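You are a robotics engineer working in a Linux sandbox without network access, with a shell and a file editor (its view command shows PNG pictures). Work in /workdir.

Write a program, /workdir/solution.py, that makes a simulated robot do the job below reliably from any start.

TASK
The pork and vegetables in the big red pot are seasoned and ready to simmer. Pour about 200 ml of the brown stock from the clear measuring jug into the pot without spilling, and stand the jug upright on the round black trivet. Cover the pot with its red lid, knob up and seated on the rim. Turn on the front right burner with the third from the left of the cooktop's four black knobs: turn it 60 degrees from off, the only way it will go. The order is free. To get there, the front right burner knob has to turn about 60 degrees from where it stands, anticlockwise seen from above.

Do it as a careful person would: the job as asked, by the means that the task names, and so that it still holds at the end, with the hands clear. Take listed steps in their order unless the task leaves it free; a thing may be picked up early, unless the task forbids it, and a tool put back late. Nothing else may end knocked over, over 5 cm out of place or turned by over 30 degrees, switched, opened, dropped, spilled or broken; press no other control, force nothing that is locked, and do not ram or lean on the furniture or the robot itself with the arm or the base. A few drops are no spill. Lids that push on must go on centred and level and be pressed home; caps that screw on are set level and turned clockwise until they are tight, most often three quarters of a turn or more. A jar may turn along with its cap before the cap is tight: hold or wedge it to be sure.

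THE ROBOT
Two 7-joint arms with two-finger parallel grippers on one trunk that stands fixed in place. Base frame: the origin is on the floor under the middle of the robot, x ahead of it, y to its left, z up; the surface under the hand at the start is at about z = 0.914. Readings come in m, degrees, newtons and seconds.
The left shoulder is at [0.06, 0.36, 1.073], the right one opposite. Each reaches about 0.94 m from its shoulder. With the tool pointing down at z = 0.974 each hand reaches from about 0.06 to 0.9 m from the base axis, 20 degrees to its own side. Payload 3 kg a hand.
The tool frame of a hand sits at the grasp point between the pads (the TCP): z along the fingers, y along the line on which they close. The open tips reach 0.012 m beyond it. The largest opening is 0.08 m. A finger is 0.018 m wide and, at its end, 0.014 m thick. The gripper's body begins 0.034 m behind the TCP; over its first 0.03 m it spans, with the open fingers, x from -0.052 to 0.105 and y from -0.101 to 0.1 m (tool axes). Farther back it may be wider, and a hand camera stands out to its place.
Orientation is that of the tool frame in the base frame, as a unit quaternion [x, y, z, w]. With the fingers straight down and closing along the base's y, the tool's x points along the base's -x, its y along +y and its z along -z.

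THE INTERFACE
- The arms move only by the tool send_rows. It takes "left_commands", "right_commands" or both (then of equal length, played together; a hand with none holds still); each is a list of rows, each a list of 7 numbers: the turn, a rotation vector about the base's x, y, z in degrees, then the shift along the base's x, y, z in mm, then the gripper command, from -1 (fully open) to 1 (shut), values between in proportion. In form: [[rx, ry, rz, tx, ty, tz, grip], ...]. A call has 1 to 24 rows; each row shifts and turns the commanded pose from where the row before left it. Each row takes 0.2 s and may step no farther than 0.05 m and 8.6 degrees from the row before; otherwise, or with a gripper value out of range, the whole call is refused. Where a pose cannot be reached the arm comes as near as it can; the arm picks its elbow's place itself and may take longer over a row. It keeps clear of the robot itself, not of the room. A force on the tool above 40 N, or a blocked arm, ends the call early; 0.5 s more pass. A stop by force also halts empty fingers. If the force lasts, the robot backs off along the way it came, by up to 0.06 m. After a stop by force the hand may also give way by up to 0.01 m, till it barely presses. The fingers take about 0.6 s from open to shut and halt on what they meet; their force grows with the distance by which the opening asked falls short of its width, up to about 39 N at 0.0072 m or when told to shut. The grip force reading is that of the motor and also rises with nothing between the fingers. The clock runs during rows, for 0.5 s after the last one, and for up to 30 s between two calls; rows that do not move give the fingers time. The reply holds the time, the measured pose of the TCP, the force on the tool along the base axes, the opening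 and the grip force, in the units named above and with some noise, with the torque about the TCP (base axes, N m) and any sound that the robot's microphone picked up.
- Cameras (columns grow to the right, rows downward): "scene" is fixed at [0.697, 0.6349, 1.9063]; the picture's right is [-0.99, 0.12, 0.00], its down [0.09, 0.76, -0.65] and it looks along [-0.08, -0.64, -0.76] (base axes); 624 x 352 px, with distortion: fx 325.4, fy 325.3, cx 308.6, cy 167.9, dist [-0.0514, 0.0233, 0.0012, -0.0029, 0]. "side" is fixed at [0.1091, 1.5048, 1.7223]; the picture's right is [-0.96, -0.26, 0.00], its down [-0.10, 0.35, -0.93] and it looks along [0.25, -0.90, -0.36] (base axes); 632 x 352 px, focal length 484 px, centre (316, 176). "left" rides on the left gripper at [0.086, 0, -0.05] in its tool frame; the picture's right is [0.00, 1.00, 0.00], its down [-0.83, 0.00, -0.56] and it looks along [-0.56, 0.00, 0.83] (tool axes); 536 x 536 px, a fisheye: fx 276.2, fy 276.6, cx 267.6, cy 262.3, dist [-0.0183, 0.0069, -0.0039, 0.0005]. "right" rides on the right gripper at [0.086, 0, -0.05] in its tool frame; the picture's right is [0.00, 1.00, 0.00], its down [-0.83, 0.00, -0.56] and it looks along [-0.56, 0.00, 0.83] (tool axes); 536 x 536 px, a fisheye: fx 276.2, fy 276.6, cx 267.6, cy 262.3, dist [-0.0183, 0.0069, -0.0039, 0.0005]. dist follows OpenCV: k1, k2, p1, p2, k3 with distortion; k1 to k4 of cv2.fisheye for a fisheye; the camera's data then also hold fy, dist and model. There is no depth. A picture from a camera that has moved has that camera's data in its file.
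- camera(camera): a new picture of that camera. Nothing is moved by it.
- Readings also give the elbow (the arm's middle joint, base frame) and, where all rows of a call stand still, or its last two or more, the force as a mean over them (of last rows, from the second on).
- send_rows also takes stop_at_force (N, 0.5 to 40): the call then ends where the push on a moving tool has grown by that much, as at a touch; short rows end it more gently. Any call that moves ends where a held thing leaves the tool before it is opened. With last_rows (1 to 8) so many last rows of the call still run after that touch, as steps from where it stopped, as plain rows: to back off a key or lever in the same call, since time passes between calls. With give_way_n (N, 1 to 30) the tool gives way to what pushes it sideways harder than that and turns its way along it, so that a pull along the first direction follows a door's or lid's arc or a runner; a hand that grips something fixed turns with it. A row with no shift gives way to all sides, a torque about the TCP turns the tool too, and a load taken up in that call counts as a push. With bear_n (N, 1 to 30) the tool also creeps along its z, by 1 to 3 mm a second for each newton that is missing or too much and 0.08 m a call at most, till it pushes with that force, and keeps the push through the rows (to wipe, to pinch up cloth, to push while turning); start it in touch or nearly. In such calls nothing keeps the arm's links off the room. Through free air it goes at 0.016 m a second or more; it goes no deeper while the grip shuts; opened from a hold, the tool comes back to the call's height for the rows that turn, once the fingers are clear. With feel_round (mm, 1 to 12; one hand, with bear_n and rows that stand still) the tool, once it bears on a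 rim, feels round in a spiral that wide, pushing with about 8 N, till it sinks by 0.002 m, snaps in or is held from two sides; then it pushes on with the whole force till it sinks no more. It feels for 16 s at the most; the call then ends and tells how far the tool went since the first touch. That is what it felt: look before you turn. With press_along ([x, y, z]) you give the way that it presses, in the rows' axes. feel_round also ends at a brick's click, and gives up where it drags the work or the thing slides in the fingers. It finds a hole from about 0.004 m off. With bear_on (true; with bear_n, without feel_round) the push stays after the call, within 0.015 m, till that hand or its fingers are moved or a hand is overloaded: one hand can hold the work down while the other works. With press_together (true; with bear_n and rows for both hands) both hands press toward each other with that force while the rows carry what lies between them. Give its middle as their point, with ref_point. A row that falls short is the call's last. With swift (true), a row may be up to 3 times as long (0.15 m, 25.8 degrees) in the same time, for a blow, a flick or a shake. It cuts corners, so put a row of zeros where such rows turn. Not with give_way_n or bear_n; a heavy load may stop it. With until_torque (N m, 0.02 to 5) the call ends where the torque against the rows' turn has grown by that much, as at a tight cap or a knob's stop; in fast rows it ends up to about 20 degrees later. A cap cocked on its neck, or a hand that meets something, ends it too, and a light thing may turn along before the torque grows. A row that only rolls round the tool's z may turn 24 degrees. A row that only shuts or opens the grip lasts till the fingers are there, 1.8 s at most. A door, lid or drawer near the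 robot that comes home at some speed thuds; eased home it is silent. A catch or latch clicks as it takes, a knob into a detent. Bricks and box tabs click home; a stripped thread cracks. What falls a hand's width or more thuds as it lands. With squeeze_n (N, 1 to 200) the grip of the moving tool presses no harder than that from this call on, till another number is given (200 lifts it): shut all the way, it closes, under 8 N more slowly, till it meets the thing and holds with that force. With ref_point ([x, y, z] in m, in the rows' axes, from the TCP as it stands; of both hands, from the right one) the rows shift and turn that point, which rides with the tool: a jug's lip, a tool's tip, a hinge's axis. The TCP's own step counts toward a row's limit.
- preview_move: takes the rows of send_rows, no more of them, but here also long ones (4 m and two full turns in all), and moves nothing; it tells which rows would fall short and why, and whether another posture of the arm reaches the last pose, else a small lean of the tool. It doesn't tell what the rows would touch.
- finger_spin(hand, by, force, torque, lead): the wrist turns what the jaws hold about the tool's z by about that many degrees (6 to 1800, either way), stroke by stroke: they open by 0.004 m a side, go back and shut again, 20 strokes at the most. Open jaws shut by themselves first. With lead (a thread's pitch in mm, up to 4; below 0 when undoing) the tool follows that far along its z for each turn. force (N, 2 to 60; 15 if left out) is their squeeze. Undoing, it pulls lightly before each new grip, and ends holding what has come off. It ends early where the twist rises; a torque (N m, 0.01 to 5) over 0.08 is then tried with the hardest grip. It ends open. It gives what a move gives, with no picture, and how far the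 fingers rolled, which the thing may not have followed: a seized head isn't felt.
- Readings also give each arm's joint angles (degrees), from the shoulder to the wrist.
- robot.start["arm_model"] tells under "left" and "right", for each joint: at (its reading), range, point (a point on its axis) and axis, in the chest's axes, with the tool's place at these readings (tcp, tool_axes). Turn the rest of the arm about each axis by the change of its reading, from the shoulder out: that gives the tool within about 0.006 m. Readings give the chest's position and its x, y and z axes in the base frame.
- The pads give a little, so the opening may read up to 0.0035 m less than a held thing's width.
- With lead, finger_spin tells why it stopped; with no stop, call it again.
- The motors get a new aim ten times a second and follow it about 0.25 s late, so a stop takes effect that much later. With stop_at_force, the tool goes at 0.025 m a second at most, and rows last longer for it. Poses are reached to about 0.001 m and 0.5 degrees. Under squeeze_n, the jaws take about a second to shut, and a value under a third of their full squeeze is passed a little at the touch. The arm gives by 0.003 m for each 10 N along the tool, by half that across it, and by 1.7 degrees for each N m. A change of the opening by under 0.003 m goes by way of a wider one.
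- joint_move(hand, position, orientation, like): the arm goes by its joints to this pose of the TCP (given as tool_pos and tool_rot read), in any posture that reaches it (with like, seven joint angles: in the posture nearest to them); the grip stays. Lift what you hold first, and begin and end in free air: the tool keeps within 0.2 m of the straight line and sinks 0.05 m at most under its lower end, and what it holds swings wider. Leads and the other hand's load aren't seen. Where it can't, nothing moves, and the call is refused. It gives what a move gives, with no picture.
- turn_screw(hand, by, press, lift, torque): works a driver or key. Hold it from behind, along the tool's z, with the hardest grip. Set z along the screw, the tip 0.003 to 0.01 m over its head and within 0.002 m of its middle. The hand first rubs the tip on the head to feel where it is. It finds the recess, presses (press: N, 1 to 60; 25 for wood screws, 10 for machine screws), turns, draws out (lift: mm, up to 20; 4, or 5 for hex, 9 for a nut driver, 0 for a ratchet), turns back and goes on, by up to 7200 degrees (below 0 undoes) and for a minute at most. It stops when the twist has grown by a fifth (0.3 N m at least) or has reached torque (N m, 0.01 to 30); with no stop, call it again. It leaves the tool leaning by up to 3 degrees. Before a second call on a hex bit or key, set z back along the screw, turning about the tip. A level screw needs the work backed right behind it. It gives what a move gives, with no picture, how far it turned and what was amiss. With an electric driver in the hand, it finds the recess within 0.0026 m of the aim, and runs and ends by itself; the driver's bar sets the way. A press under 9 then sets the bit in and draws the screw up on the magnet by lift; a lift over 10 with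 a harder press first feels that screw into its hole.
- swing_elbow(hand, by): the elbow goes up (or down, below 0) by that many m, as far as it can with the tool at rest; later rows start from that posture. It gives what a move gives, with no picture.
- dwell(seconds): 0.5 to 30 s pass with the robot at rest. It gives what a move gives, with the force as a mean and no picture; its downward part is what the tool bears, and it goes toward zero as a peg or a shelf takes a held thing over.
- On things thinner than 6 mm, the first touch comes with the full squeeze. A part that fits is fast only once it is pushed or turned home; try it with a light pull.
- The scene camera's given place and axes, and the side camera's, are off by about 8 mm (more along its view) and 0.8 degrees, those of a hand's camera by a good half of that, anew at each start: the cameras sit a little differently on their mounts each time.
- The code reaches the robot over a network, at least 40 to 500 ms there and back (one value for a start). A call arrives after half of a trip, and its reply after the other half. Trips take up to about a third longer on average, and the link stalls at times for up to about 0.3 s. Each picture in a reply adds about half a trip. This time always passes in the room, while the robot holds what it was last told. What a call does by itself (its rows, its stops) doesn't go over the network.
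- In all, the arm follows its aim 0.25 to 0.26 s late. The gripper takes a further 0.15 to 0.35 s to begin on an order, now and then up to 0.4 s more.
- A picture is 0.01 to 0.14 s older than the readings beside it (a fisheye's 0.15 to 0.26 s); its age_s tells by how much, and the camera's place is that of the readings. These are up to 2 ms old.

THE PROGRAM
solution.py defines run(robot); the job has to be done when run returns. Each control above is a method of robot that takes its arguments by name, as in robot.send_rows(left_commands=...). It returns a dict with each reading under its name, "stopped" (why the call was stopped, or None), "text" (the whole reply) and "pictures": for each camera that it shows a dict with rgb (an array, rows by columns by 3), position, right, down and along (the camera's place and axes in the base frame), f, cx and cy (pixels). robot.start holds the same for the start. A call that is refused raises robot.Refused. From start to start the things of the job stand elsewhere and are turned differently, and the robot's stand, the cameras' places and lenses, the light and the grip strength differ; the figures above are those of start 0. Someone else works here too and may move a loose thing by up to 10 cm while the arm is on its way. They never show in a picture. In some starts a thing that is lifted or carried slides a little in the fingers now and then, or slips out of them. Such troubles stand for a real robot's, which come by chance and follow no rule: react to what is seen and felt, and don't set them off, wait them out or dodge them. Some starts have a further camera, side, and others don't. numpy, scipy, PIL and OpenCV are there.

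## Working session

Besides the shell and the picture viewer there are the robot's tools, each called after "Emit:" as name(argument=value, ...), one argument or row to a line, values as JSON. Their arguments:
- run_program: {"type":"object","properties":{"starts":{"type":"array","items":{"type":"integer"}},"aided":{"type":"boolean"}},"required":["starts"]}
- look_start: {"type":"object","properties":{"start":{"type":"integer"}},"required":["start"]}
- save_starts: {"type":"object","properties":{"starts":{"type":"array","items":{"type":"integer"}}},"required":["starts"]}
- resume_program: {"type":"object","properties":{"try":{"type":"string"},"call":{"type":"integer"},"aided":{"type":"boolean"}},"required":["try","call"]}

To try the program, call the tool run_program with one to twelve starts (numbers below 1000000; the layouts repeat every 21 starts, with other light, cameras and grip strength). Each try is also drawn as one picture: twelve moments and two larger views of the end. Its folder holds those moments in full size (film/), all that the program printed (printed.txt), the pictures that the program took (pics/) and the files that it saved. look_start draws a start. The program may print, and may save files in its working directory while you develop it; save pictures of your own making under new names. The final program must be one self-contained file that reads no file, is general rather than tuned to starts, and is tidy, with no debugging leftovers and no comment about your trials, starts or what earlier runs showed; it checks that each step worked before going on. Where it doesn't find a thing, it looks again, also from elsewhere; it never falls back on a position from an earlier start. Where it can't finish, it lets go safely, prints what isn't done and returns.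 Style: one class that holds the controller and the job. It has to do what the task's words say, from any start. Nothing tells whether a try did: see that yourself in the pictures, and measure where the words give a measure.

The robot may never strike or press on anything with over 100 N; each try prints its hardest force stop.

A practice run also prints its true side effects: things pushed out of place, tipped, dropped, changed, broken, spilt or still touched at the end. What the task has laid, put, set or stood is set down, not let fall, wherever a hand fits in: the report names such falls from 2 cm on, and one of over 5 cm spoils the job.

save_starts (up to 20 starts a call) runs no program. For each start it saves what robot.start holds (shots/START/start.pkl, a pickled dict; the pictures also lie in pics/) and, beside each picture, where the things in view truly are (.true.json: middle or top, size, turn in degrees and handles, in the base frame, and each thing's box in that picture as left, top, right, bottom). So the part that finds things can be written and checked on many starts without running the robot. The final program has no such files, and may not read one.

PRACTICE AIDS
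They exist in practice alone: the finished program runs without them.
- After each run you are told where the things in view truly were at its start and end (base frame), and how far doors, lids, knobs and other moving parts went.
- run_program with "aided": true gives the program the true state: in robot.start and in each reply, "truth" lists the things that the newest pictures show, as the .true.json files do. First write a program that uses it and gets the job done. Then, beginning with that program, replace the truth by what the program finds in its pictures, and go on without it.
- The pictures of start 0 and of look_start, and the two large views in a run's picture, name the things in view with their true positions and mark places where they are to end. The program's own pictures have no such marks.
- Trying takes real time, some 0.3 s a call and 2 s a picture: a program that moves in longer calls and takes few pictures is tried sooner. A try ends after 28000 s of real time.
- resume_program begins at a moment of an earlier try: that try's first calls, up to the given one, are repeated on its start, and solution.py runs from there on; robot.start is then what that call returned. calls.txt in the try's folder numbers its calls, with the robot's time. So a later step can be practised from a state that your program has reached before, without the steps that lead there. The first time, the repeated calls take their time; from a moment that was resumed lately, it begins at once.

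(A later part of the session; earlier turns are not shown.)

Emit:
run_program(
  starts=[501,514,527,528,529,531,532,533,538,540],
  aided=true,
)

```text
start 501: the program ran to its end; ended at 369 s after 253 calls; force stops 0; side effects: none; picture: runs/024_start501/film.png
truly, at the start (base frame, m): stock jug middle [0.49, -0.103, 0.986], turned -162.0 degrees; cast iron pot middle [0.9, -0.4, 0.999], turned -98.0 degrees; trivet middle [0.507, 0.132, 0.923], turned -95.0 degrees; pot lid middle [0.54, -0.371, 0.948], turned -90.0 degrees; red pot rim top [0.9, -0.4, 1.054], turned -90.0 degrees; front right burner knob middle [0.719, -0.278, 0.925], turned to 0.0 degrees (shut 0.0, open 150.0); front left burner knob middle [0.719, 0.007, 0.925], turned to 0.0 degrees (shut 0.0, open 150.0)
truly, at the end (base frame, m): stock jug middle [0.476, 0.127, 1.004], turned -173.0 degrees; cast iron pot middle [0.9, -0.4, 0.999], turned -98.0 degrees; trivet middle [0.507, 0.132, 0.923], turned -95.0 degrees; pot lid middle [0.902, -0.402, 1.084], turned -46.0 degrees; red pot rim top [0.9, -0.4, 1.054], turned -90.0 degrees; front right burner knob middle [0.719, -0.278, 0.925], turned to 59.6 degrees (shut 0.0, open 150.0); rear right burner knob middle [0.719, -0.378, 0.925], turned to 0.0 degrees (shut 0.0, open 150.0); front left burner knob middle [0.719, 0.007, 0.925], turned to 0.0 degrees (shut 0.0, open 150.0)
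truly, parts that move: front right burner knob turns from 0 (shut) to 150 (open) degrees: 0 at the start, 0 to 59.6 on the way, 59.6 at the end; front left burner knob turns from 0 (shut) to 150 (open) degrees: 0 at the start, 0 to 0 on the way, 0 at the end; rear right burner knob turns from 0 (shut) to 150 (open) degrees: 0 at the start, 0 to 0 on the way, 0 at the end; rear left burner knob turns from 0 (shut) to 150 (open) degrees: 0 at the start, 0 to 0 on the way, 0 at the end; oven mode dial turns from 0 (shut) to 270 (open) degrees: 0 at the start, 0 to 0 on the way, 0 at the end; oven temperature dial turns from 0 (shut) to 260 (open) degrees: 0 at the start, 0 to 0 on the way, 0 at the end; pepper mill crank turns from 0 (shut) to 360 (open) degrees: 0 at the start, 0 to 0 on the way, 0 at the end; top drawer slides from 0 (shut) to 475 (open) mm: 0 at the start, 0 to 0 on the way, 0 at the end
Trouble made: believed place of the jug shifted by [0.022 0.039 0.   ]
Trouble: the jug is no longer where it was.
Trouble made: believed place of the jug shifted by [ 0.011 -0.042  0.   ]
Trouble: the jug is no longer where it was.
Poured 0 ml.
Trouble made: believed place of the trivet shifted by [-0.016  0.028  0.   ]
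Trouble: the trivet is no longer where it was.
Trouble made: believed place of the lid shifted by [-0.02   0.016  0.   ]
Trouble: the lid is no longer where it was.
The job is done.

start 514: the program ran to its end; ended at 388 s after 254 calls; force stops 0; side effects: none; picture: runs/024_start514/film.png
truly, at the start (base frame, m): stock jug middle [0.516, 0.017, 0.986], turned -142.0 degrees; cast iron pot middle [0.9, -0.4, 0.999], turned -97.0 degrees; trivet middle [0.552, 0.308, 0.923], turned -75.0 degrees; pot lid middle [0.51, -0.44, 0.948], turned 7.0 degrees; red pot rim top [0.9, -0.4, 1.054], turned -90.0 degrees; front right burner knob middle [0.719, -0.278, 0.925], turned to 0.0 degrees (shut 0.0, open 150.0)
truly, at the end (base frame, m): stock jug middle [0.521, 0.296, 1.004], turned -157.0 degrees; cast iron pot middle [0.9, -0.4, 0.999], turned -98.0 degrees; trivet middle [0.552, 0.308, 0.923], turned -75.0 degrees; pot lid middle [0.9, -0.403, 1.084], turned 57.0 degrees; red pot rim top [0.9, -0.4, 1.054], turned -90.0 degrees; front right burner knob middle [0.719, -0.278, 0.925], turned to 59.6 degrees (shut 0.0, open 150.0); rear right burner knob middle [0.719, -0.378, 0.925], turned to 0.0 degrees (shut 0.0, open 150.0); front left burner knob middle [0.719, 0.007, 0.925], turned to 0.0 degrees (shut 0.0, open 150.0)
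truly, parts that move: front right burner knob turns from 0 (shut) to 150 (open) degrees: 0 at the start, 0 to 59.6 on the way, 59.6 at the end; rear right burner knob turns from 0 (shut) to 150 (open) degrees: 0 at the start, 0 to 0 on the way, 0 at the end; front left burner knob turns from 0 (shut) to 150 (open) degrees: 0 at the start, 0 to 0 on the way, 0 at the end; rear left burner knob turns from 0 (shut) to 150 (open) degrees: 0 at the start, 0 to 0 on the way, 0 at the end; oven mode dial turns from 0 (shut) to 270 (open) degrees: 0 at the start, 0 to 0 on the way, 0 at the end; pepper mill crank turns from 0 (shut) to 360 (open) degrees: 0 at the start, 0 to 0 on the way, 0 at the end; oven temperature dial turns from 0 (shut) to 260 (open) degrees: 0 at the start, 0 to 0 on the way, 0 at the end; top drawer slides from 0 (shut) to 475 (open) mm: 0 at the start, 0 to 0 on the way, 0 at the end
Trouble made: believed place of the jug shifted by [-0.019 -0.05   0.   ]
Trouble: the jug is no longer where it was.
Trouble made: believed place of the jug shifted by [-0.004  0.075  0.   ]
Trouble: the jug is no longer where it was.
Poured 0 ml.
Trouble made: believed place of the trivet shifted by [-0.014 -0.022  0.   ]
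Trouble: the trivet is no longer where it was.
Trouble made: believed place of the lid shifted by [-0.022  0.05   0.   ]
Trouble: the lid is no longer where it was.
The job is done.

start 527: the program ran to its end; ended at 392 s after 260 calls; force stops 0; side effects: none; picture: runs/024_start527/film.png
truly, at the start (base frame, m): stock jug middle [0.471, -0.087, 0.986], turned 59.0 degrees; cast iron pot middle [0.9, -0.4, 0.999], turned -97.0 degrees; trivet middle [0.53, 0.268, 0.923], turned -8.0 degrees; pot lid middle [0.523, -0.454, 0.948], turned 169.0 degrees; red pot rim top [0.9, -0.4, 1.054], turned -90.0 degrees; front right burner knob middle [0.719, -0.278, 0.925], turned to 0.0 degrees (shut 0.0, open 150.0); coarse salt cap middle [0.735, 0.24, 0.989], turned -78.0 degrees; front left burner knob middle [0.719, 0.007, 0.925], turned to 0.0 degrees (shut 0.0, open 150.0); rear left burner knob middle [0.719, 0.107, 0.925], turned to 0.0 degrees (shut 0.0, open 150.0)
truly, at the end (base frame, m): stock jug middle [0.498, 0.26, 1.004], turned -167.0 degrees; cast iron pot middle [0.9, -0.4, 0.999], turned -98.0 degrees; trivet middle [0.53, 0.268, 0.923], turned -8.0 degrees; pot lid middle [0.901, -0.402, 1.084], turned -138.0 degrees; red pot rim top [0.9, -0.4, 1.054], turned -90.0 degrees; front right burner knob middle [0.719, -0.278, 0.925], turned to 59.2 degrees (shut 0.0, open 150.0); rear right burner knob middle [0.719, -0.378, 0.925], turned to 0.0 degrees (shut 0.0, open 150.0); front left burner knob middle [0.719, 0.007, 0.925], turned to 0.0 degrees (shut 0.0, open 150.0)
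truly, parts that move: front right burner knob turns from 0 (shut) to 150 (open) degrees: 0 at the start, 0 to 59.2 on the way, 59.2 at the end; front left burner knob turns from 0 (shut) to 150 (open) degrees: 0 at the start, 0 to 0 on the way, 0 at the end; rear left burner knob turns from 0 (shut) to 150 (open) degrees: 0 at the start, 0 to 0 on the way, 0 at the end; rear right burner knob turns from 0 (shut) to 150 (open) degrees: 0 at the start, 0 to 0 on the way, 0 at the end; oven mode dial turns from 0 (shut) to 270 (open) degrees: 0 at the start, 0 to 0 on the way, 0 at the end; oven temperature dial turns from 0 (shut) to 260 (open) degrees: 0 at the start, 0 to 0 on the way, 0 at the end; pepper mill crank turns from 0 (shut) to 360 (open) degrees: 0 at the start, 0 to 0 on the way, 0 at the end; top drawer slides from 0 (shut) to 475 (open) mm: 0 at the start, 0 to 0 on the way, 0 at the end
Trouble made: believed place of the jug shifted by [-0.028 -0.019  0.   ]
Trouble: the jug is no longer where it was.
Trouble made: believed place of the jug shifted by [ 0.003 -0.02   0.   ]
Trouble: the jug is no longer where it was.
Poured 0 ml.
Trouble made: believed place of the trivet shifted by [-0.015  0.064  0.   ]
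Trouble: the trivet is no longer where it was.
Trouble made: believed place of the lid shifted by [-0.003  0.071  0.   ]
Trouble: the lid is no longer where it was.
The job is done.

start 528: the program ran to its end; ended at 410 s after 282 calls; force stops 0; side effects: none; picture: runs/024_start528/film.png
truly, at the start (base frame, m): stock jug middle [0.474, -0.166, 0.986], turned -80.0 degrees; cast iron pot middle [0.9, -0.45, 0.999], turned -98.0 degrees; trivet middle [0.535, 0.24, 0.923], turned -155.0 degrees; pot lid middle [0.507, -0.504, 0.948], turned 87.0 degrees; red pot rim top [0.9, -0.45, 1.054], turned -90.0 degrees; front right burner knob middle [0.719, -0.328, 0.925], turned to 0.0 degrees (shut 0.0, open 150.0)
truly, at the end (base frame, m): stock jug middle [0.502, 0.232, 1.004], turned -168.0 degrees; cast iron pot middle [0.9, -0.45, 0.999], turned -98.0 degrees; trivet middle [0.535, 0.24, 0.923], turned -155.0 degrees; pot lid middle [0.902, -0.452, 1.084], turned 140.0 degrees; red pot rim top [0.9, -0.45, 1.054], turned -90.0 degrees; front right burner knob middle [0.719, -0.328, 0.925], turned to 59.8 degrees (shut 0.0, open 150.0); front left burner knob middle [0.719, -0.043, 0.925], turned to 0.0 degrees (shut 0.0, open 150.0); saucepan lid middle [0.865, -0.064, 1.059], turned 45.0 degrees
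truly, parts that move: front right burner knob turns from 0 (shut) to 150 (open) degrees: 0 at the start, 0 to 59.8 on the way, 59.8 at the end; rear right burner knob turns from 0 (shut) to 150 (open) degrees: 0 at the start, 0 to 0 on the way, 0 at the end; front left burner knob turns from 0 (shut) to 150 (open) degrees: 0 at the start, 0 to 0 on the way, 0 at the end; rear left burner knob turns from 0 (shut) to 150 (open) degrees: 0 at the start, 0 to 0 on the way, 0 at the end; oven mode dial turns from 0 (shut) to 270 (open) degrees: 0 at the start, 0 to 0 on the way, 0 at the end; oven temperature dial turns from 0 (shut) to 260 (open) degrees: 0 at the start, 0 to 0 on the way, 0 at the end; pepper mill crank turns from 0 (shut) to 360 (open) degrees: 0 at the start, 0 to 0 on the way, 0 at the end; top drawer slides from 0 (shut) to 475 (open) mm: 0 at the start, 0 to 0 on the way, 0 at the end
Trouble made: believed place of the jug shifted by [ 0.022 -0.049  0.   ]
Trouble: the jug is no longer where it was.
Trouble made: believed place of the jug shifted by [0.002 0.062 0.   ]
Trouble: the jug is no longer where it was.
Poured 0 ml.
Trouble made: believed place of the trivet shifted by [-0.005 -0.047  0.   ]
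Trouble: the trivet is no longer where it was.
Trouble made: believed place of the lid shifted by [0.013 0.034 0.   ]
Trouble: the lid is no longer where it was.
Trouble: the lid is not seated on the rim.
The job is done.

start 529: the program ran to its end; ended at 229 s after 167 calls; force stops 0; side effects: stock jug tipped; spilled 447 ml or g; stock jug was dropped, not set down; something was spilt; picture: runs/024_start529/film.png
truly, at the start (base frame, m): stock jug middle [0.525, -0.054, 0.986], turned 32.0 degrees; cast iron pot middle [0.95, -0.35, 0.999], turned -97.0 degrees; trivet middle [0.586, 0.322, 0.923], turned -140.0 degrees; pot lid middle [0.57, -0.39, 0.948], turned 3.0 degrees; red pot rim top [0.95, -0.35, 1.054], turned -90.0 degrees; front right burner knob middle [0.769, -0.228, 0.925], turned to 0.0 degrees (shut 0.0, open 150.0)
truly, at the end (base frame, m): stock jug middle [0.25, -0.321, 0.048], turned 30.0 degrees; cast iron pot middle [0.95, -0.35, 0.999], turned -97.0 degrees; trivet middle [0.586, 0.322, 0.923], turned -140.0 degrees; pot lid middle [0.57, -0.39, 0.948], turned 3.0 degrees; red pot rim top [0.95, -0.35, 1.054], turned -90.0 degrees; front right burner knob middle [0.769, -0.228, 0.925], turned to -0.0 degrees (shut 0.0, open 150.0); rear right burner knob middle [0.769, -0.328, 0.925], turned to 0.0 degrees (shut 0.0, open 150.0)
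truly, parts that move: front right burner knob turns from 0 (shut) to 150 (open) degrees: 0 at the start, 0 to 0 on the way, -0 at the end; rear right burner knob turns from 0 (shut) to 150 (open) degrees: 0 at the start, 0 to 0 on the way, 0 at the end; front left burner knob turns from 0 (shut) to 150 (open) degrees: 0 at the start, 0 to 0 on the way, 0 at the end; oven mode dial turns from 0 (shut) to 270 (open) degrees: 0 at the start, 0 to 0 on the way, 0 at the end; rear left burner knob turns from 0 (shut) to 150 (open) degrees: 0 at the start, 0 to 0 on the way, 0 at the end; oven temperature dial turns from 0 (shut) to 260 (open) degrees: 0 at the start, 0 to 0 on the way, 0 at the end
Trouble made: believed place of the jug shifted by [-0.016 -0.047  0.   ]
Trouble: the jug is no longer where it was.
Trouble made: believed place of the jug shifted by [-0.019 -0.071  0.   ]
Trouble: the jug is no longer where it was.
Trouble: the jug slipped out.
Trouble: the jug is not to be seen.
Trouble: the jug is not to be seen.
Not done: pouring the stock, standing the jug on the trivet, covering the pot, turning on the burner.

start 531: the program ran to its end; ended at 487 s after 288 calls; force stops 0; side effects: none; picture: runs/024_start531/film.png
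truly, at the start (base frame, m): stock jug middle [0.437, -0.045, 0.986], turned -11.0 degrees; cast iron pot middle [0.85, -0.35, 0.999], turned -97.0 degrees; trivet middle [0.495, 0.334, 0.923], turned 99.0 degrees; pot lid middle [0.49, -0.321, 0.948], turned -90.0 degrees; red pot rim top [0.85, -0.35, 1.054], turned -90.0 degrees; front right burner knob middle [0.669, -0.228, 0.925], turned to 0.0 degrees (shut 0.0, open 150.0); coarse salt cap middle [0.685, 0.29, 0.989], turned -78.0 degrees; front left burner knob middle [0.669, 0.057, 0.925], turned to 0.0 degrees (shut 0.0, open 150.0); rear left burner knob middle [0.669, 0.157, 0.925], turned to 0.0 degrees (shut 0.0, open 150.0); saucepan lid middle [0.815, 0.036, 1.059], turned 45.0 degrees; rear right burner knob middle [0.669, -0.328, 0.925], turned to 0.0 degrees (shut 0.0, open 150.0); coarse salt jar middle [0.685, 0.29, 0.954], turned -78.0 degrees
truly, at the end (base frame, m): stock jug middle [0.464, 0.316, 1.004], turned -151.0 degrees; cast iron pot middle [0.85, -0.35, 0.999], turned -97.0 degrees; trivet middle [0.495, 0.334, 0.923], turned 99.0 degrees; pot lid middle [0.847, -0.343, 1.087], turned -53.0 degrees; red pot rim top [0.85, -0.35, 1.054], turned -90.0 degrees; front right burner knob middle [0.669, -0.228, 0.925], turned to 59.3 degrees (shut 0.0, open 150.0); rear right burner knob middle [0.669, -0.328, 0.925], turned to 0.0 degrees (shut 0.0, open 150.0); wooden spatula middle [0.789, -0.152, 0.923], turned 3.0 degrees; saucepan lid middle [0.815, 0.036, 1.059], turned 45.0 degrees; front left burner knob middle [0.669, 0.057, 0.925], turned to 0.0 degrees (shut 0.0, open 150.0)
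truly, parts that move: front right burner knob turns from 0 (shut) to 150 (open) degrees: 0 at the start, 0 to 59.3 on the way, 59.3 at the end; front left burner knob turns from 0 (shut) to 150 (open) degrees: 0 at the start, 0 to 0 on the way, 0 at the end; rear left burner knob turns from 0 (shut) to 150 (open) degrees: 0 at the start, 0 to 0 on the way, 0 at the end; rear right burner knob turns from 0 (shut) to 150 (open) degrees: 0 at the start, 0 to 0 on the way, 0 at the end; oven mode dial turns from 0 (shut) to 270 (open) degrees: 0 at the start, 0 to 0 on the way, 0 at the end; oven temperature dial turns from 0 (shut) to 260 (open) degrees: 0 at the start, 0 to 0 on the way, 0 at the end; pepper mill crank turns from 0 (shut) to 360 (open) degrees: 0 at the start, 0 to 0 on the way, 0 at the end; top drawer slides from 0 (shut) to 475 (open) mm: 0 at the start, 0 to 0 on the way, 0 at the end
Trouble made: believed place of the jug shifted by [0.015 0.057 0.   ]
Trouble: the jug is no longer where it was.
Trouble made: believed place of the jug shifted by [-0.02   0.029  0.   ]
Trouble: the jug is no longer where it was.
Poured 0 ml.
Trouble made: believed place of the trivet shifted by [-0.025 -0.013  0.   ]
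Trouble: the trivet is no longer where it was.
Trouble made: believed place of the lid shifted by [-0.    0.06  0.  ]
Trouble: the lid is no longer where it was.
Trouble: the lid is not seated on the rim.
The job is done.

start 532: the program ran to its end; ended at 689 s after 373 calls; force stops 0; side effects: none; picture: runs/024_start532/film.png
truly, at the start (base frame, m): stock jug middle [0.416, -0.1, 0.986], turned 68.0 degrees; cast iron pot middle [0.85, -0.4, 0.999], turned -98.0 degrees; trivet middle [0.472, 0.199, 0.923], turned 83.0 degrees; pot lid middle [0.49, -0.371, 0.948], turned -90.0 degrees; red pot rim top [0.85, -0.4, 1.054], turned -90.0 degrees; front right burner knob middle [0.669, -0.278, 0.925], turned to 0.0 degrees (shut 0.0, open 150.0)
truly, at the end (base frame, m): stock jug middle [0.439, 0.191, 1.004], turned -167.0 degrees; cast iron pot middle [0.85, -0.4, 0.999], turned -97.0 degrees; trivet middle [0.472, 0.199, 0.923], turned 83.0 degrees; pot lid middle [0.851, -0.402, 1.086], turned -48.0 degrees; red pot rim top [0.85, -0.4, 1.054], turned -90.0 degrees; front right burner knob middle [0.669, -0.278, 0.925], turned to 60.7 degrees (shut 0.0, open 150.0); rear right burner knob middle [0.669, -0.378, 0.925], turned to 0.0 degrees (shut 0.0, open 150.0); saucepan lid middle [0.815, -0.014, 1.059], turned 45.0 degrees; front left burner knob middle [0.669, 0.007, 0.925], turned to 0.0 degrees (shut 0.0, open 150.0); wooden spatula middle [0.789, -0.202, 0.923], turned 3.0 degrees
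truly, parts that move: front right burner knob turns from 0 (shut) to 150 (open) degrees: 0 at the start, 0 to 60.7 on the way, 60.7 at the end; rear right burner knob turns from 0 (shut) to 150 (open) degrees: 0 at the start, 0 to 0 on the way, 0 at the end; front left burner knob turns from 0 (shut) to 150 (open) degrees: 0 at the start, 0 to 0 on the way, 0 at the end; rear left burner knob turns from 0 (shut) to 150 (open) degrees: 0 at the start, 0 to 0 on the way, 0 at the end; oven mode dial turns from 0 (shut) to 270 (open) degrees: 0 at the start, 0 to 0 on the way, 0 at the end; oven temperature dial turns from 0 (shut) to 260 (open) degrees: 0 at the start, 0 to 0 on the way, 0 at the end; pepper mill crank turns from 0 (shut) to 360 (open) degrees: 0 at the start, 0 to 0 on the way, 0 at the end; top drawer slides from 0 (shut) to 475 (open) mm: 0 at the start, 0 to 0 on the way, 0 at the end
Trouble made: believed place of the jug shifted by [-0.022  0.025  0.   ]
Trouble: the jug is no longer where it was.
Trouble made: believed place of the jug shifted by [0.001 0.073 0.   ]
Trouble: the jug is no longer where it was.
Trouble: the jug is no longer where it was.
Poured 0 ml.
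Trouble made: believed place of the trivet shifted by [0.022 0.056 0.   ]
Trouble: the trivet is no longer where it was.
Trouble made: believed place of the lid shifted by [0.028 0.067 0.   ]
Trouble: the lid is no longer where it was.
Trouble: the lid is not seated on the rim.
Trouble: the lid is not seated on the rim.
Trouble: the lid is not seated on the rim.
The job is done.

start 533: the program ran to its end; ended at 396 s after 260 calls; force stops 0; side effects: none; picture: runs/024_start533/film.png
truly, at the start (base frame, m): stock jug middle [0.478, -0.058, 0.986], turned 4.0 degrees; cast iron pot middle [0.9, -0.4, 0.999], turned -97.0 degrees; trivet middle [0.516, 0.214, 0.923], turned 112.0 degrees; pot lid middle [0.534, -0.445, 0.948], turned 162.0 degrees; red pot rim top [0.9, -0.4, 1.054], turned -90.0 degrees; front right burner knob middle [0.719, -0.278, 0.925], turned to 0.0 degrees (shut 0.0, open 150.0)
truly, at the end (base frame, m): stock jug middle [0.495, 0.21, 1.004], turned -168.0 degrees; cast iron pot middle [0.9, -0.4, 0.999], turned -98.0 degrees; trivet middle [0.516, 0.214, 0.923], turned 112.0 degrees; pot lid middle [0.901, -0.402, 1.084], turned -147.0 degrees; red pot rim top [0.9, -0.4, 1.054], turned -90.0 degrees; front right burner knob middle [0.719, -0.278, 0.925], turned to 60.4 degrees (shut 0.0, open 150.0); rear right burner knob middle [0.719, -0.378, 0.925], turned to 0.0 degrees (shut 0.0, open 150.0); front left burner knob middle [0.719, 0.007, 0.925], turned to 0.0 degrees (shut 0.0, open 150.0)
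truly, parts that move: front right burner knob turns from 0 (shut) to 150 (open) degrees: 0 at the start, 0 to 60.4 on the way, 60.4 at the end; rear right burner knob turns from 0 (shut) to 150 (open) degrees: 0 at the start, 0 to 0 on the way, 0 at the end; front left burner knob turns from 0 (shut) to 150 (open) degrees: 0 at the start, 0 to 0 on the way, 0 at the end; rear left burner knob turns from 0 (shut) to 150 (open) degrees: 0 at the start, 0 to 0 on the way, 0 at the end; oven mode dial turns from 0 (shut) to 270 (open) degrees: 0 at the start, 0 to 0 on the way, 0 at the end; oven temperature dial turns from 0 (shut) to 260 (open) degrees: 0 at the start, 0 to 0 on the way, 0 at the end; pepper mill crank turns from 0 (shut) to 360 (open) degrees: 0 at the start, 0 to 0 on the way, 0 at the end; top drawer slides from 0 (shut) to 475 (open) mm: 0 at the start, 0 to 0 on the way, 0 at the end
Trouble made: believed place of the jug shifted by [-0.006 -0.07   0.   ]
Trouble: the jug is no longer where it was.
Trouble made: believed place of the jug shifted by [-0.012 -0.067  0.   ]
Trouble: the jug is no longer where it was.
Poured 0 ml.
Trouble made: believed place of the trivet shifted by [-0.024 -0.046  0.   ]
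Trouble: the trivet is no longer where it was.
Trouble made: believed place of the lid shifted by [-0.009  0.014  0.   ]
Trouble: the lid is no longer where it was.
The job is done.

start 538: the program ran to its end; ended at 489 s after 258 calls; force stops 0; side effects: none; picture: runs/024_start538/film.png
truly, at the start (base frame, m): stock jug middle [0.516, 0.018, 0.986], turned -3.0 degrees; cast iron pot middle [0.85, -0.45, 0.999], turned -97.0 degrees; trivet middle [0.49, 0.221, 0.923], turned -154.0 degrees; pot lid middle [0.472, -0.452, 0.948], turned 85.0 degrees; red pot rim top [0.85, -0.45, 1.054], turned -90.0 degrees; front right burner knob middle [0.669, -0.328, 0.925], turned to 0.0 degrees (shut 0.0, open 150.0); coarse salt cap middle [0.685, 0.19, 0.989], turned -78.0 degrees; front left burner knob middle [0.669, -0.043, 0.925], turned to 0.0 degrees (shut 0.0, open 150.0); rear left burner knob middle [0.669, 0.057, 0.925], turned to 0.0 degrees (shut 0.0, open 150.0); saucepan lid middle [0.815, -0.064, 1.059], turned 45.0 degrees; coarse salt jar middle [0.685, 0.19, 0.954], turned -78.0 degrees
truly, at the end (base frame, m): stock jug middle [0.458, 0.214, 1.004], turned -166.0 degrees; cast iron pot middle [0.85, -0.45, 0.999], turned -98.0 degrees; trivet middle [0.49, 0.221, 0.923], turned -154.0 degrees; pot lid middle [0.85, -0.453, 1.084], turned 134.0 degrees; red pot rim top [0.85, -0.45, 1.054], turned -90.0 degrees; front right burner knob middle [0.669, -0.328, 0.925], turned to 59.5 degrees (shut 0.0, open 150.0); front left burner knob middle [0.669, -0.043, 0.925], turned to 0.0 degrees (shut 0.0, open 150.0); saucepan lid middle [0.815, -0.064, 1.059], turned 45.0 degrees; rear right burner knob middle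 [0.669, -0.428, 0.925], turned to 0.0 degrees (shut 0.0, open 150.0); wooden spatula middle [0.789, -0.252, 0.923], turned 3.0 degrees; rear left burner knob middle [0.669, 0.057, 0.925], turned to 0.0 degrees (shut 0.0, open 150.0)
truly, parts that move: front right burner knob turns from 0 (shut) to 150 (open) degrees: 0 at the start, 0 to 59.6 on the way, 59.5 at the end; front left burner knob turns from 0 (shut) to 150 (open) degrees: 0 at the start, 0 to 0 on the way, 0 at the end; rear left burner knob turns from 0 (shut) to 150 (open) degrees: 0 at the start, 0 to 0 on the way, 0 at the end; rear right burner knob turns from 0 (shut) to 150 (open) degrees: 0 at the start, 0 to 0 on the way, 0 at the end; oven mode dial turns from 0 (shut) to 270 (open) degrees: 0 at the start, 0 to 0 on the way, 0 at the end; pepper mill crank turns from 0 (shut) to 360 (open) degrees: 0 at the start, 0 to 0 on the way, 0 at the end; top drawer slides from 0 (shut) to 475 (open) mm: 0 at the start, 0 to 0 on the way, 0 at the end; oven temperature dial turns from 0 (shut) to 260 (open) degrees: 0 at the start, 0 to 0 on the way, 0 at the end
Trouble made: believed place of the jug shifted by [0.017 0.026 0.   ]
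Trouble: the jug is no longer where it was.
Trouble made: believed place of the jug shifted by [0.007 0.011 0.   ]
Trouble: the jug is no longer where it was.
Poured 0 ml.
Trouble made: believed place of the trivet shifted by [ 0.007 -0.056  0.   ]
Trouble: the trivet is no longer where it was.
Trouble made: believed place of the lid shifted by [-0.002  0.077  0.   ]
Trouble: the lid is no longer where it was.
The job is done.

start 540: the program ran to its end; ended at 314 s after 206 calls; force stops 0; side effects: none; picture: runs/024_start540/film.png
truly, at the start (base frame, m): stock jug middle [0.601, -0.048, 0.986], turned 150.0 degrees; cast iron pot middle [0.95, -0.35, 0.999], turned -97.0 degrees; trivet middle [0.606, 0.353, 0.923], turned 75.0 degrees; pot lid middle [0.55, -0.334, 0.948], turned 2.0 degrees; red pot rim top [0.95, -0.35, 1.054], turned -90.0 degrees; front right burner knob middle [0.769, -0.228, 0.925], turned to 0.0 degrees (shut 0.0, open 150.0)
truly, at the end (base frame, m): stock jug middle [0.58, 0.346, 1.004], turned -168.0 degrees; cast iron pot middle [0.95, -0.35, 0.999], turned -98.0 degrees; trivet middle [0.606, 0.353, 0.923], turned 75.0 degrees; pot lid middle [0.95, -0.353, 1.084], turned 42.0 degrees; red pot rim top [0.95, -0.35, 1.054], turned -90.0 degrees; front right burner knob middle [0.769, -0.228, 0.925], turned to 60.2 degrees (shut 0.0, open 150.0); rear right burner knob middle [0.769, -0.328, 0.925], turned to 0.0 degrees (shut 0.0, open 150.0)
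truly, parts that move: front right burner knob turns from 0 (shut) to 150 (open) degrees: 0 at the start, 0 to 60.2 on the way, 60.2 at the end; rear right burner knob turns from 0 (shut) to 150 (open) degrees: 0 at the start, 0 to 0 on the way, 0 at the end; front left burner knob turns from 0 (shut) to 150 (open) degrees: 0 at the start, 0 to 0 on the way, 0 at the end; oven mode dial turns from 0 (shut) to 270 (open) degrees: 0 at the start, 0 to 0 on the way, 0 at the end; rear left burner knob turns from 0 (shut) to 150 (open) degrees: 0 at the start, 0 to 0 on the way, 0 at the end; oven temperature dial turns from 0 (shut) to 260 (open) degrees: 0 at the start, 0 to 0 on the way, 0 at the end; pepper mill crank turns from 0 (shut) to 360 (open) degrees: 0 at the start, 0 to 0 on the way, 0 at the end; top drawer slides from 0 (shut) to 475 (open) mm: 0 at the start, 0 to 0 on the way, 0 at the end
Trouble made: believed place of the jug shifted by [-0.014  0.054  0.   ]
Trouble: the jug is no longer where it was.
Poured 0 ml.
Trouble made: believed place of the trivet shifted by [-0.029 -0.056  0.   ]
Trouble: the trivet is no longer where it was.
Trouble made: believed place of the lid shifted by [-0.008  0.075  0.   ]
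Trouble: the lid is no longer where it was.
The job is done.
```

```bash
cd /workdir; awk '/>> cover_pot/{f=1} f' runs/024_start531/log.txt | grep -v candid | sed -n '18,200p' | cut -c1-140
```

```text
   == fit confirm [0.4826, -0.251, 0.914] tilt [-0. -0.] agree 0.05
Trouble: the lid is no longer where it was.
>> recover []
#210 354.2  616+1 dwel 0.4600 -0.2340 1.0199 F [0.0, 0.2, 0.6] M [-0.01, -0.01, 0.03] mF [0.2, 0.24, -0.12] g 0.1 w 0.0801 q [ 12 -21  21 15
#211 356.2  617+2 send 0.4596 -0.2346 1.1350 F [-0.8, 0.0, 0.7] M [0.0, 0.04, -0.02] mF  g 0.0 w 0.0801 q [ 16 -33  16 151 -54  57 -77] elb 
>> cover_pot [1]
>> take_lid []
>> seek ['lid']
#212 357.1  618+1 send 0.4598 -0.2347 1.1347 F [-0.2, -1.2, 1.1] M [0.0, -0.01, 0.0] mF [0.33, 0.0, -0.3] g 0.1 w 0.0801 q [ 16 -33  16 151 
#213 359.1  619+2 join 0.4413 -0.2250 1.1657 F [0.1, -0.5, 0.6] M [-0.01, -0.01, -0.02] mF  g 0.0 w 0.0801 q [  10  -36   14  142  -12   62 
#214 360.4  621+1 dwel 0.4413 -0.2250 1.1655 F [-0.6, -0.2, -0.3] M [0.03, -0.02, -0.03] mF [0.04, -0.29, 0.05] g 0.1 w 0.0801 q [  10  -36 
    snap_35_view
#216 362.6  624+2 join 0.4529 -0.2571 1.0925 F [0.1, -0.5, -1.6] M [0.03, 0.01, -0.02] mF  g 0.0 w 0.0801 q [ 15 -32  11 153 -40  52 -89] el
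#217 364.3  625+1 join 0.4642 -0.2906 1.0198 F [-0.2, -0.7, 0.1] M [0.0, 0.0, 0.03] mF  g 0.0 w 0.0801 q [ 13 -22  13 157 -68  53 -56] elb -
>> confirm ['lid']
#218 365.5  627+1 dwel 0.4643 -0.2905 1.0198 F [0.6, -0.8, -0.5] M [0.0, -0.02, -0.04] mF [-0.07, -0.04, 0.36] g 0.1 w 0.0801 q [ 13 -22  13
    snap_36_confirm
   == fit confirm [0.4898, -0.3212, 0.914] tilt [-0. -0.] agree 0.92
#220 369.3  629+3 send 0.4895 -0.3213 0.9710 F [0.2, -0.2, -0.2] M [-0.01, 0.04, -0.01] mF  g 0.1 w 0.0801 q [  8 -12  11 155 -81  48 -46] e
#221 371.0  632+2 send 0.4896 -0.3211 0.9711 F [0.1, 1.2, 0.5] M [-0.19, 0.27, -0.4] mF [0.04, 0.25, 0.22] g 31.2 w 0.0537 q [  8 -12  11 15
#222 372.5  634+2 send 0.4893 -0.3167 0.9901 F [-0.2, -0.9, -16.4] M [0.04, 0.02, 0.01] mF  g 31.1 w 0.0537 q [  9 -15  11 155 -78  49 -50] 
#223 374.0  636+1 dwel 0.4895 -0.3166 0.9902 F [0.1, 0.1, -16.6] M [0.03, -0.01, 0.01] mF [0.15, -0.08, -16.48] g 31.2 w 0.0537 q [  9 -15  
   == weigh [] [16.48, -0.0165] 
#224 376.7  637+3 send 0.4908 -0.2917 1.1661 F [0.4, -0.4, -17.9] M [-0.01, -0.01, 0.03] mF  g 30.7 w 0.0537 q [ 14 -31  10 146 -57  61 -78]
#225 378.2  640+2 join 0.4915 -0.2913 1.1660 F [1.1, 0.4, -16.7] M [0.02, 0.0, 0.03] mF  g 30.7 w 0.0537 q [ -5 -35  26 147 -48  52 -84] elb
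#226 381.6  642+4 send 0.5946 -0.3005 1.1667 F [0.1, 0.2, -17.7] M [0.01, -0.05, -0.04] mF  g 30.7 w 0.0534 q [  -6  -20    8  142  -64    9
#227 382.8  645+1 dwel 0.5951 -0.3007 1.1664 F [0.4, 0.8, -17.0] M [0.02, -0.04, 0.0] mF [-0.07, 0.27, -16.94] g 30.7 w 0.0534 q [  -6  -20 
    snap_37_look_over_lid
   == fit look_over_lid [0.5948, -0.3009, 1.1097] tilt [-0.1 -0.1] agree 0.97
   == fit look_over_lid [0.5948, -0.3009, 1.1097] tilt [-0.1 -0.1] agree 0.97
   == fit look_over_lid [0.5942, -0.3013, 1.1035] tilt [-0.2  1.5] agree 0.73
#229 385.0  649+2 join 0.5955 -0.3007 1.1661 F [0.0, 0.4, -16.6] M [-0.01, 0.01, 0.01] mF  g 30.7 w 0.0534 q [   2  -20    0  142  -68   12 
#230 388.2  651+4 send 0.7602 -0.3337 1.1378 F [-0.5, -0.9, -16.7] M [0.04, -0.02, 0.02] mF  g 31.3 w 0.0534 q [  -2   10   -1  113  -67    
#231 389.4  655+1 dwel 0.7603 -0.3337 1.1379 F [0.0, -1.3, -16.8] M [0.0, 0.01, 0.01] mF [0.06, 0.19, -16.62] g 30.5 w 0.0534 q [  -2   10  
    snap_38_look_over_lid
   == fit look_over_lid [0.7621, -0.3379, 1.0813] tilt [2.2 1.5] agree 0.84
   == fit look_over_lid [0.7621, -0.3379, 1.0813] tilt [2.2 1.5] agree 0.84
   == fit look_over_lid [0.7621, -0.3381, 1.0814] tilt [2.3 1.5] agree 0.86
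>> confirm ['pot']
   == fit confirm [0.8505, -0.3506, 0.914] tilt [ 0. -0.] agree 0.70
>> set_down_lid []
#233 392.0  659+3 send 0.8482 -0.3439 1.1213 F [0.4, -0.8, -15.8] M [0.0, -0.02, 0.01] mF  g 31.2 w 0.0534 q [  -2   25    0   94  -63   10 
#234 394.2  662+33 send 0.8472 -0.3439 1.1106 F [-1.2, -0.9, -13.6] M [0.12, -0.08, 0.03] mF  g 31.4 w 0.0534 q [  -1   26   -2   94  -66   
#235 396.3  695+23 send 0.8484 -0.3432 1.1101 F [0.1, -0.1, -0.2] M [0.02, -0.02, 0.01] mF [-0.47, -0.18, -2.91] g 0.0 w 0.0798 q [  -1   26
#236 398.6  718+2 send 0.7822 -0.3294 1.1548 F [0.2, 0.5, -0.6] M [-0.02, 0.02, 0.03] mF  g 0.0 w 0.0798 q [   0   12   -1  108  -66   10 -1
#237 399.8  719+1 dwel 0.7824 -0.3293 1.1545 F [0.1, 0.3, 0.2] M [0.0, 0.04, 0.0] mF [0.2, -0.33, -0.11] g 0.0 w 0.0798 q [   0   12   -1  1
    snap_39_cover_pot
   == fit cover_pot [0.8469, -0.3435, 1.0544] tilt [1.  0.9] agree 0.92
Trouble: the lid is not seated on the rim.
>> recover []
#239 401.4  721+1 dwel 0.7824 -0.3293 1.1546 F [1.2, -0.3, 0.1] M [-0.02, -0.01, 0.0] mF [0.07, 0.01, -0.25] g 0.1 w 0.0798 q [   0   12   -
>> cover_pot [2]
>> take_lid []
>> seek ['lid']
#240 402.3  722+1 send 0.7824 -0.3293 1.1546 F [-0.9, 0.7, -0.3] M [-0.02, -0.03, 0.05] mF [0.19, -0.24, -0.16] g 0.1 w 0.0798 q [   0   12 
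#241 404.3  723+2 join 0.7898 -0.3252 1.2276 F [-0.2, -0.7, -1.2] M [0.0, -0.03, 0.03] mF  g 0.1 w 0.0798 q [  -8   12   15   93  -29   41 -
#242 406.5  725+2 join 0.7979 -0.3210 1.3004 F [0.6, 0.5, -1.3] M [-0.01, 0.02, 0.01] mF  g 0.2 w 0.0798 q [  -2   32   16   45  -22   86 -1
#243 407.8  727+1 dwel 0.7972 -0.3209 1.3007 F [-0.6, -0.1, 0.3] M [0.0, 0.0, -0.01] mF [-0.26, -0.05, -0.28] g 0.1 w 0.0798 q [  -2   32   
    snap_40_view
#245 410.3  729+2 join 0.7997 -0.3251 1.2644 F [0.2, -0.1, -0.4] M [-0.03, -0.01, 0.0] mF  g 0.1 w 0.0798 q [  -7   20   16   74  -23   62 -
#246 411.8  731+2 join 0.8024 -0.3286 1.2284 F [0.2, -0.4, 0.2] M [-0.01, -0.02, -0.03] mF  g 0.1 w 0.0798 q [  -5   15   11   89  -25   42 
#247 413.1  733+1 join 0.8050 -0.3324 1.1917 F [0.3, 0.5, 0.2] M [0.0, 0.02, -0.02] mF  g 0.1 w 0.0798 q [  -2   14    5   99  -32   25 -138
#248 414.6  734+1 join 0.8075 -0.3357 1.1549 F [-1.4, 0.1, 0.1] M [-0.01, 0.0, -0.02] mF  g 0.1 w 0.0798 q [   5   16   -7  104  -50    8 -1
>> confirm ['lid']
#249 415.8  735+1 dwel 0.8075 -0.3365 1.1551 F [-0.6, 0.1, -0.6] M [0.0, 0.01, 0.03] mF [-0.03, -0.05, 0.02] g 0.1 w 0.0798 q [   5   16   -
    snap_41_confirm
   == fit confirm [0.8498, -0.3447, 1.05] tilt [ 0. -0.] agree 0.78
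#251 419.8  738+3 send 0.8509 -0.3443 1.1069 F [0.7, 0.7, 0.1] M [0.05, 0.01, -0.02] mF  g 0.0 w 0.0798 q [   4   26   -7   95  -50    6 -12
#252 421.5  740+22 send 0.8511 -0.3457 1.1069 F [0.2, -2.8, 0.6] M [0.01, 0.03, 0.09] mF [0.32, -2.08, 0.2] g 30.4 w 0.0533 q [   4   27   -
#253 423.0  763+25 send 0.8521 -0.3406 1.1212 F [-0.5, -0.6, -18.0] M [-0.05, -0.08, 0.03] mF  g 30.7 w 0.0533 q [   3   26   -5   95  -48  
#254 424.5  788+10 dwel 0.8513 -0.3391 1.1254 F [0.2, -0.7, -17.3] M [0.0, -0.04, -0.02] mF [0.04, 0.03, -16.89] g 30.6 w 0.0533 q [   3   2
   == weigh [] [16.89, 0.0393] 
#255 426.6  798+2 send 0.8497 -0.3149 1.1672 F [-0.2, 0.5, -15.9] M [-0.05, -0.04, 0.0] mF  g 30.8 w 0.0533 q [   3   22   -1   93  -44   14
#256 428.2  801+2 join 0.8501 -0.3150 1.1675 F [-1.2, 0.4, -16.7] M [0.0, -0.07, -0.03] mF  g 30.9 w 0.0533 q [  -6   23    8   92  -51   16
#257 432.8  802+5 send 0.5566 -0.2915 1.1675 F [0.5, -0.6, -16.4] M [-0.04, -0.05, 0.0] mF  g 30.7 w 0.0533 q [  -1  -28    4  148  -62   12
#258 434.0  807+2 dwel 0.5566 -0.2915 1.1675 F [-0.3, -0.2, -16.5] M [0.0, -0.05, 0.01] mF [-0.04, -0.13, -16.63] g 31.0 w 0.0533 q [  -1  -
    snap_42_look_over_lid
   == fit look_over_lid [0.5537, -0.2904, 1.1133] tilt [ 1. -0.] agree 0.99
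   == fit look_over_lid [0.5537, -0.2904, 1.1133] tilt [ 1. -0.] agree 0.99
   == fit look_over_lid [0.555, -0.2915, 1.1096] tilt [ 0.  -0.8] agree 0.81
#260 436.0  811+2 join 0.5569 -0.2914 1.1671 F [0.8, 0.0, -16.6] M [-0.03, -0.03, -0.02] mF  g 30.7 w 0.0533 q [   7  -27   -2  148  -67   1
#261 439.0  813+4 send 0.7641 -0.3329 1.1350 F [-0.4, -0.1, -16.9] M [0.01, -0.03, -0.01] mF  g 30.9 w 0.0533 q [   2   10   -4  112  -65   
#262 440.3  817+1 dwel 0.7647 -0.3333 1.1352 F [0.1, -0.7, -16.1] M [-0.02, -0.06, -0.01] mF [-0.14, 0.06, -16.64] g 31.0 w 0.0533 q [   2  
    snap_43_look_over_lid
   == fit look_over_lid [0.7648, -0.338, 1.0814] tilt [2.6 2. ] agree 0.84
   == fit look_over_lid [0.7649, -0.338, 1.0814] tilt [2.5 2. ] agree 0.82
   == fit look_over_lid [0.7597, -0.332, 1.0757] tilt [-1.   1.7] agree 0.68
>> confirm ['pot']
   == fit confirm [0.8506, -0.3503, 0.914] tilt [-0. -0.] agree 0.69
>> set_down_lid []
#264 443.3  820+4 send 0.8483 -0.3429 1.1194 F [0.6, -0.2, -16.8] M [0.01, -0.02, -0.01] mF  g 31.2 w 0.0533 q [   1   25   -3   94  -63   1
#265 445.6  823+30 send 0.8478 -0.3428 1.1094 F [-0.4, 0.1, -11.2] M [0.48, -0.28, 0.07] mF  g 31.3 w 0.0533 q [   2   26   -5   94  -66    
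#266 448.1  853+28 send 0.8482 -0.3433 1.1082 F [-0.6, 0.7, -0.2] M [0.0, 0.01, 0.02] mF [0.1, -0.26, -3.02] g 0.0 w 0.0801 q [   2   26   -
#267 450.3  882+3 send 0.7832 -0.3275 1.1504 F [1.0, 0.8, -0.1] M [-0.03, -0.02, -0.02] mF  g 0.1 w 0.0801 q [   4   12   -5  107  -69   11 
#268 451.5  884+1 dwel 0.7830 -0.3274 1.1504 F [0.4, -0.5, -0.1] M [0.01, -0.02, 0.03] mF [0.35, 0.02, 0.03] g 0.0 w 0.0801 q [   4   12   -
    snap_44_cover_pot
   == fit cover_pot [0.8514, -0.3459, 1.0422] tilt [0.2 0.1] agree 0.84
>> turn_on_burner [0]
#270 453.4  886+1 send 0.7830 -0.3274 1.1503 F [-0.5, 0.4, -0.1] M [-0.01, 0.02, 0.01] mF [0.11, 0.08, -0.04] g 0.0 w 0.0351 q [   4   12   
#271 456.7  888+2 join 0.6946 -0.2331 1.1566 F [1.0, 0.2, 0.3] M [0.01, -0.01, -0.01] mF  g 0.0 w 0.0351 q [ 16   2   0 112 -38  44 -12] elb
#272 459.5  890+3 join 0.6055 -0.1383 1.1636 F [0.5, -0.7, 0.5] M [0.0, -0.02, -0.03] mF  g 0.1 w 0.0351 q [19  5  3 99  0 76 67] elb -0.317
#273 460.9  892+1 join 0.6834 -0.2431 1.0538 F [0.0, -0.4, -0.3] M [-0.01, 0.01, 0.02] mF  g 0.1 w 0.0351 q [ 8 22 -2 90 12 78 48] elb -0.33
#274 462.1  893+1 dwel 0.6832 -0.2423 1.0528 F [-0.8, -0.1, 0.6] M [-0.02, 0.01, -0.03] mF [-0.24, -0.08, 0.1] g 0.1 w 0.0351 q [ 8 22 -2 91
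    snap_45_read_knob
   == knob_heading [] 134.624 
#276 464.0  896+1 join 0.6720 -0.2314 1.0207 F [0.3, 0.7, -0.1] M [-0.01, 0.01, 0.0] mF  g 0.1 w 0.0351 q [ 14  16  -3 105   1  60  56] elb 
#277 465.3  897+1 join 0.6604 -0.2194 0.9890 F [0.4, -0.8, 0.0] M [-0.03, 0.02, -0.03] mF  g 0.0 w 0.0351 q [ 21  14  -6 116 -17  45  73] el
#278 468.2  898+2 send 0.6687 -0.2281 0.9405 F [-0.3, -0.1, 0.0] M [0.01, 0.0, 0.0] mF  g 0.2 w 0.0351 q [ 20  19  -6 116 -18  39  73] elb -
#279 470.6  900+2 send 0.6690 -0.2278 0.9405 F [1.3, 2.2, 0.2] M [0.15, 0.1, 0.11] mF [0.48, 0.69, 0.04] g 19.1 w 0.0103 q [ 20  19  -6 116 
#280 474.4  901+3 send 0.6690 -0.2279 0.9405 F [-4.4, -0.3, -0.1] M [0.09, -0.16, -0.01] mF  g 18.4 w 0.0103 q [  2  17  10 122  -5  26   1]
#281 475.9  904+1 send 0.6700 -0.2278 0.9405 F [0.0, -0.9, 0.3] M [0.03, 0.0, -0.04] mF [-1.0, 0.01, 0.07] g 0.2 w 0.0381 q [  2  17  10 122
#282 477.5  906+1 send 0.6573 -0.2325 0.9832 F [0.3, -0.1, 0.3] M [-0.03, -0.02, 0.01] mF  g 0.0 w 0.0381 q [  1  11  11 124  -3  31   0] el
#283 479.1  907+1 send 0.6356 -0.2116 1.0450 F [-0.3, 0.1, -0.2] M [0.01, 0.04, -0.03] mF  g 0.0 w 0.0381 q [  2   3  12 124  -1  38   1] el
#284 481.4  908+2 join 0.6839 -0.2428 1.0533 F [0.8, -0.1, -0.4] M [0.0, -0.03, -0.04] mF  g 0.1 w 0.0381 q [ 2 22  7 90 10 77 50] elb -0.34
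#285 482.6  909+1 dwel 0.6837 -0.2428 1.0533 F [-0.2, 0.0, 0.4] M [0.01, -0.01, 0.01] mF [-0.12, 0.17, -0.15] g 0.1 w 0.0381 q [ 2 22  7 91 
    snap_46_read_knob
   == knob_heading [] -165.271 
>> free_hand [0]
#287 484.7  912+1 send 0.6608 -0.2226 1.1336 F [0.5, -0.2, -0.1] M [0.0, -0.02, 0.02] mF  g 0.0 w 0.0381 q [ 3 16  7 87 10 86 54] elb -0.341
#288 486.7  913+1 join 0.4996 -0.1999 1.2496 F [0.5, 0.7, 0.9] M [-0.01, 0.0, 0.01] mF  g 0.1 w 0.0381 q [  7 -17  11 110   3  86  37] elb -
The job is done.
```

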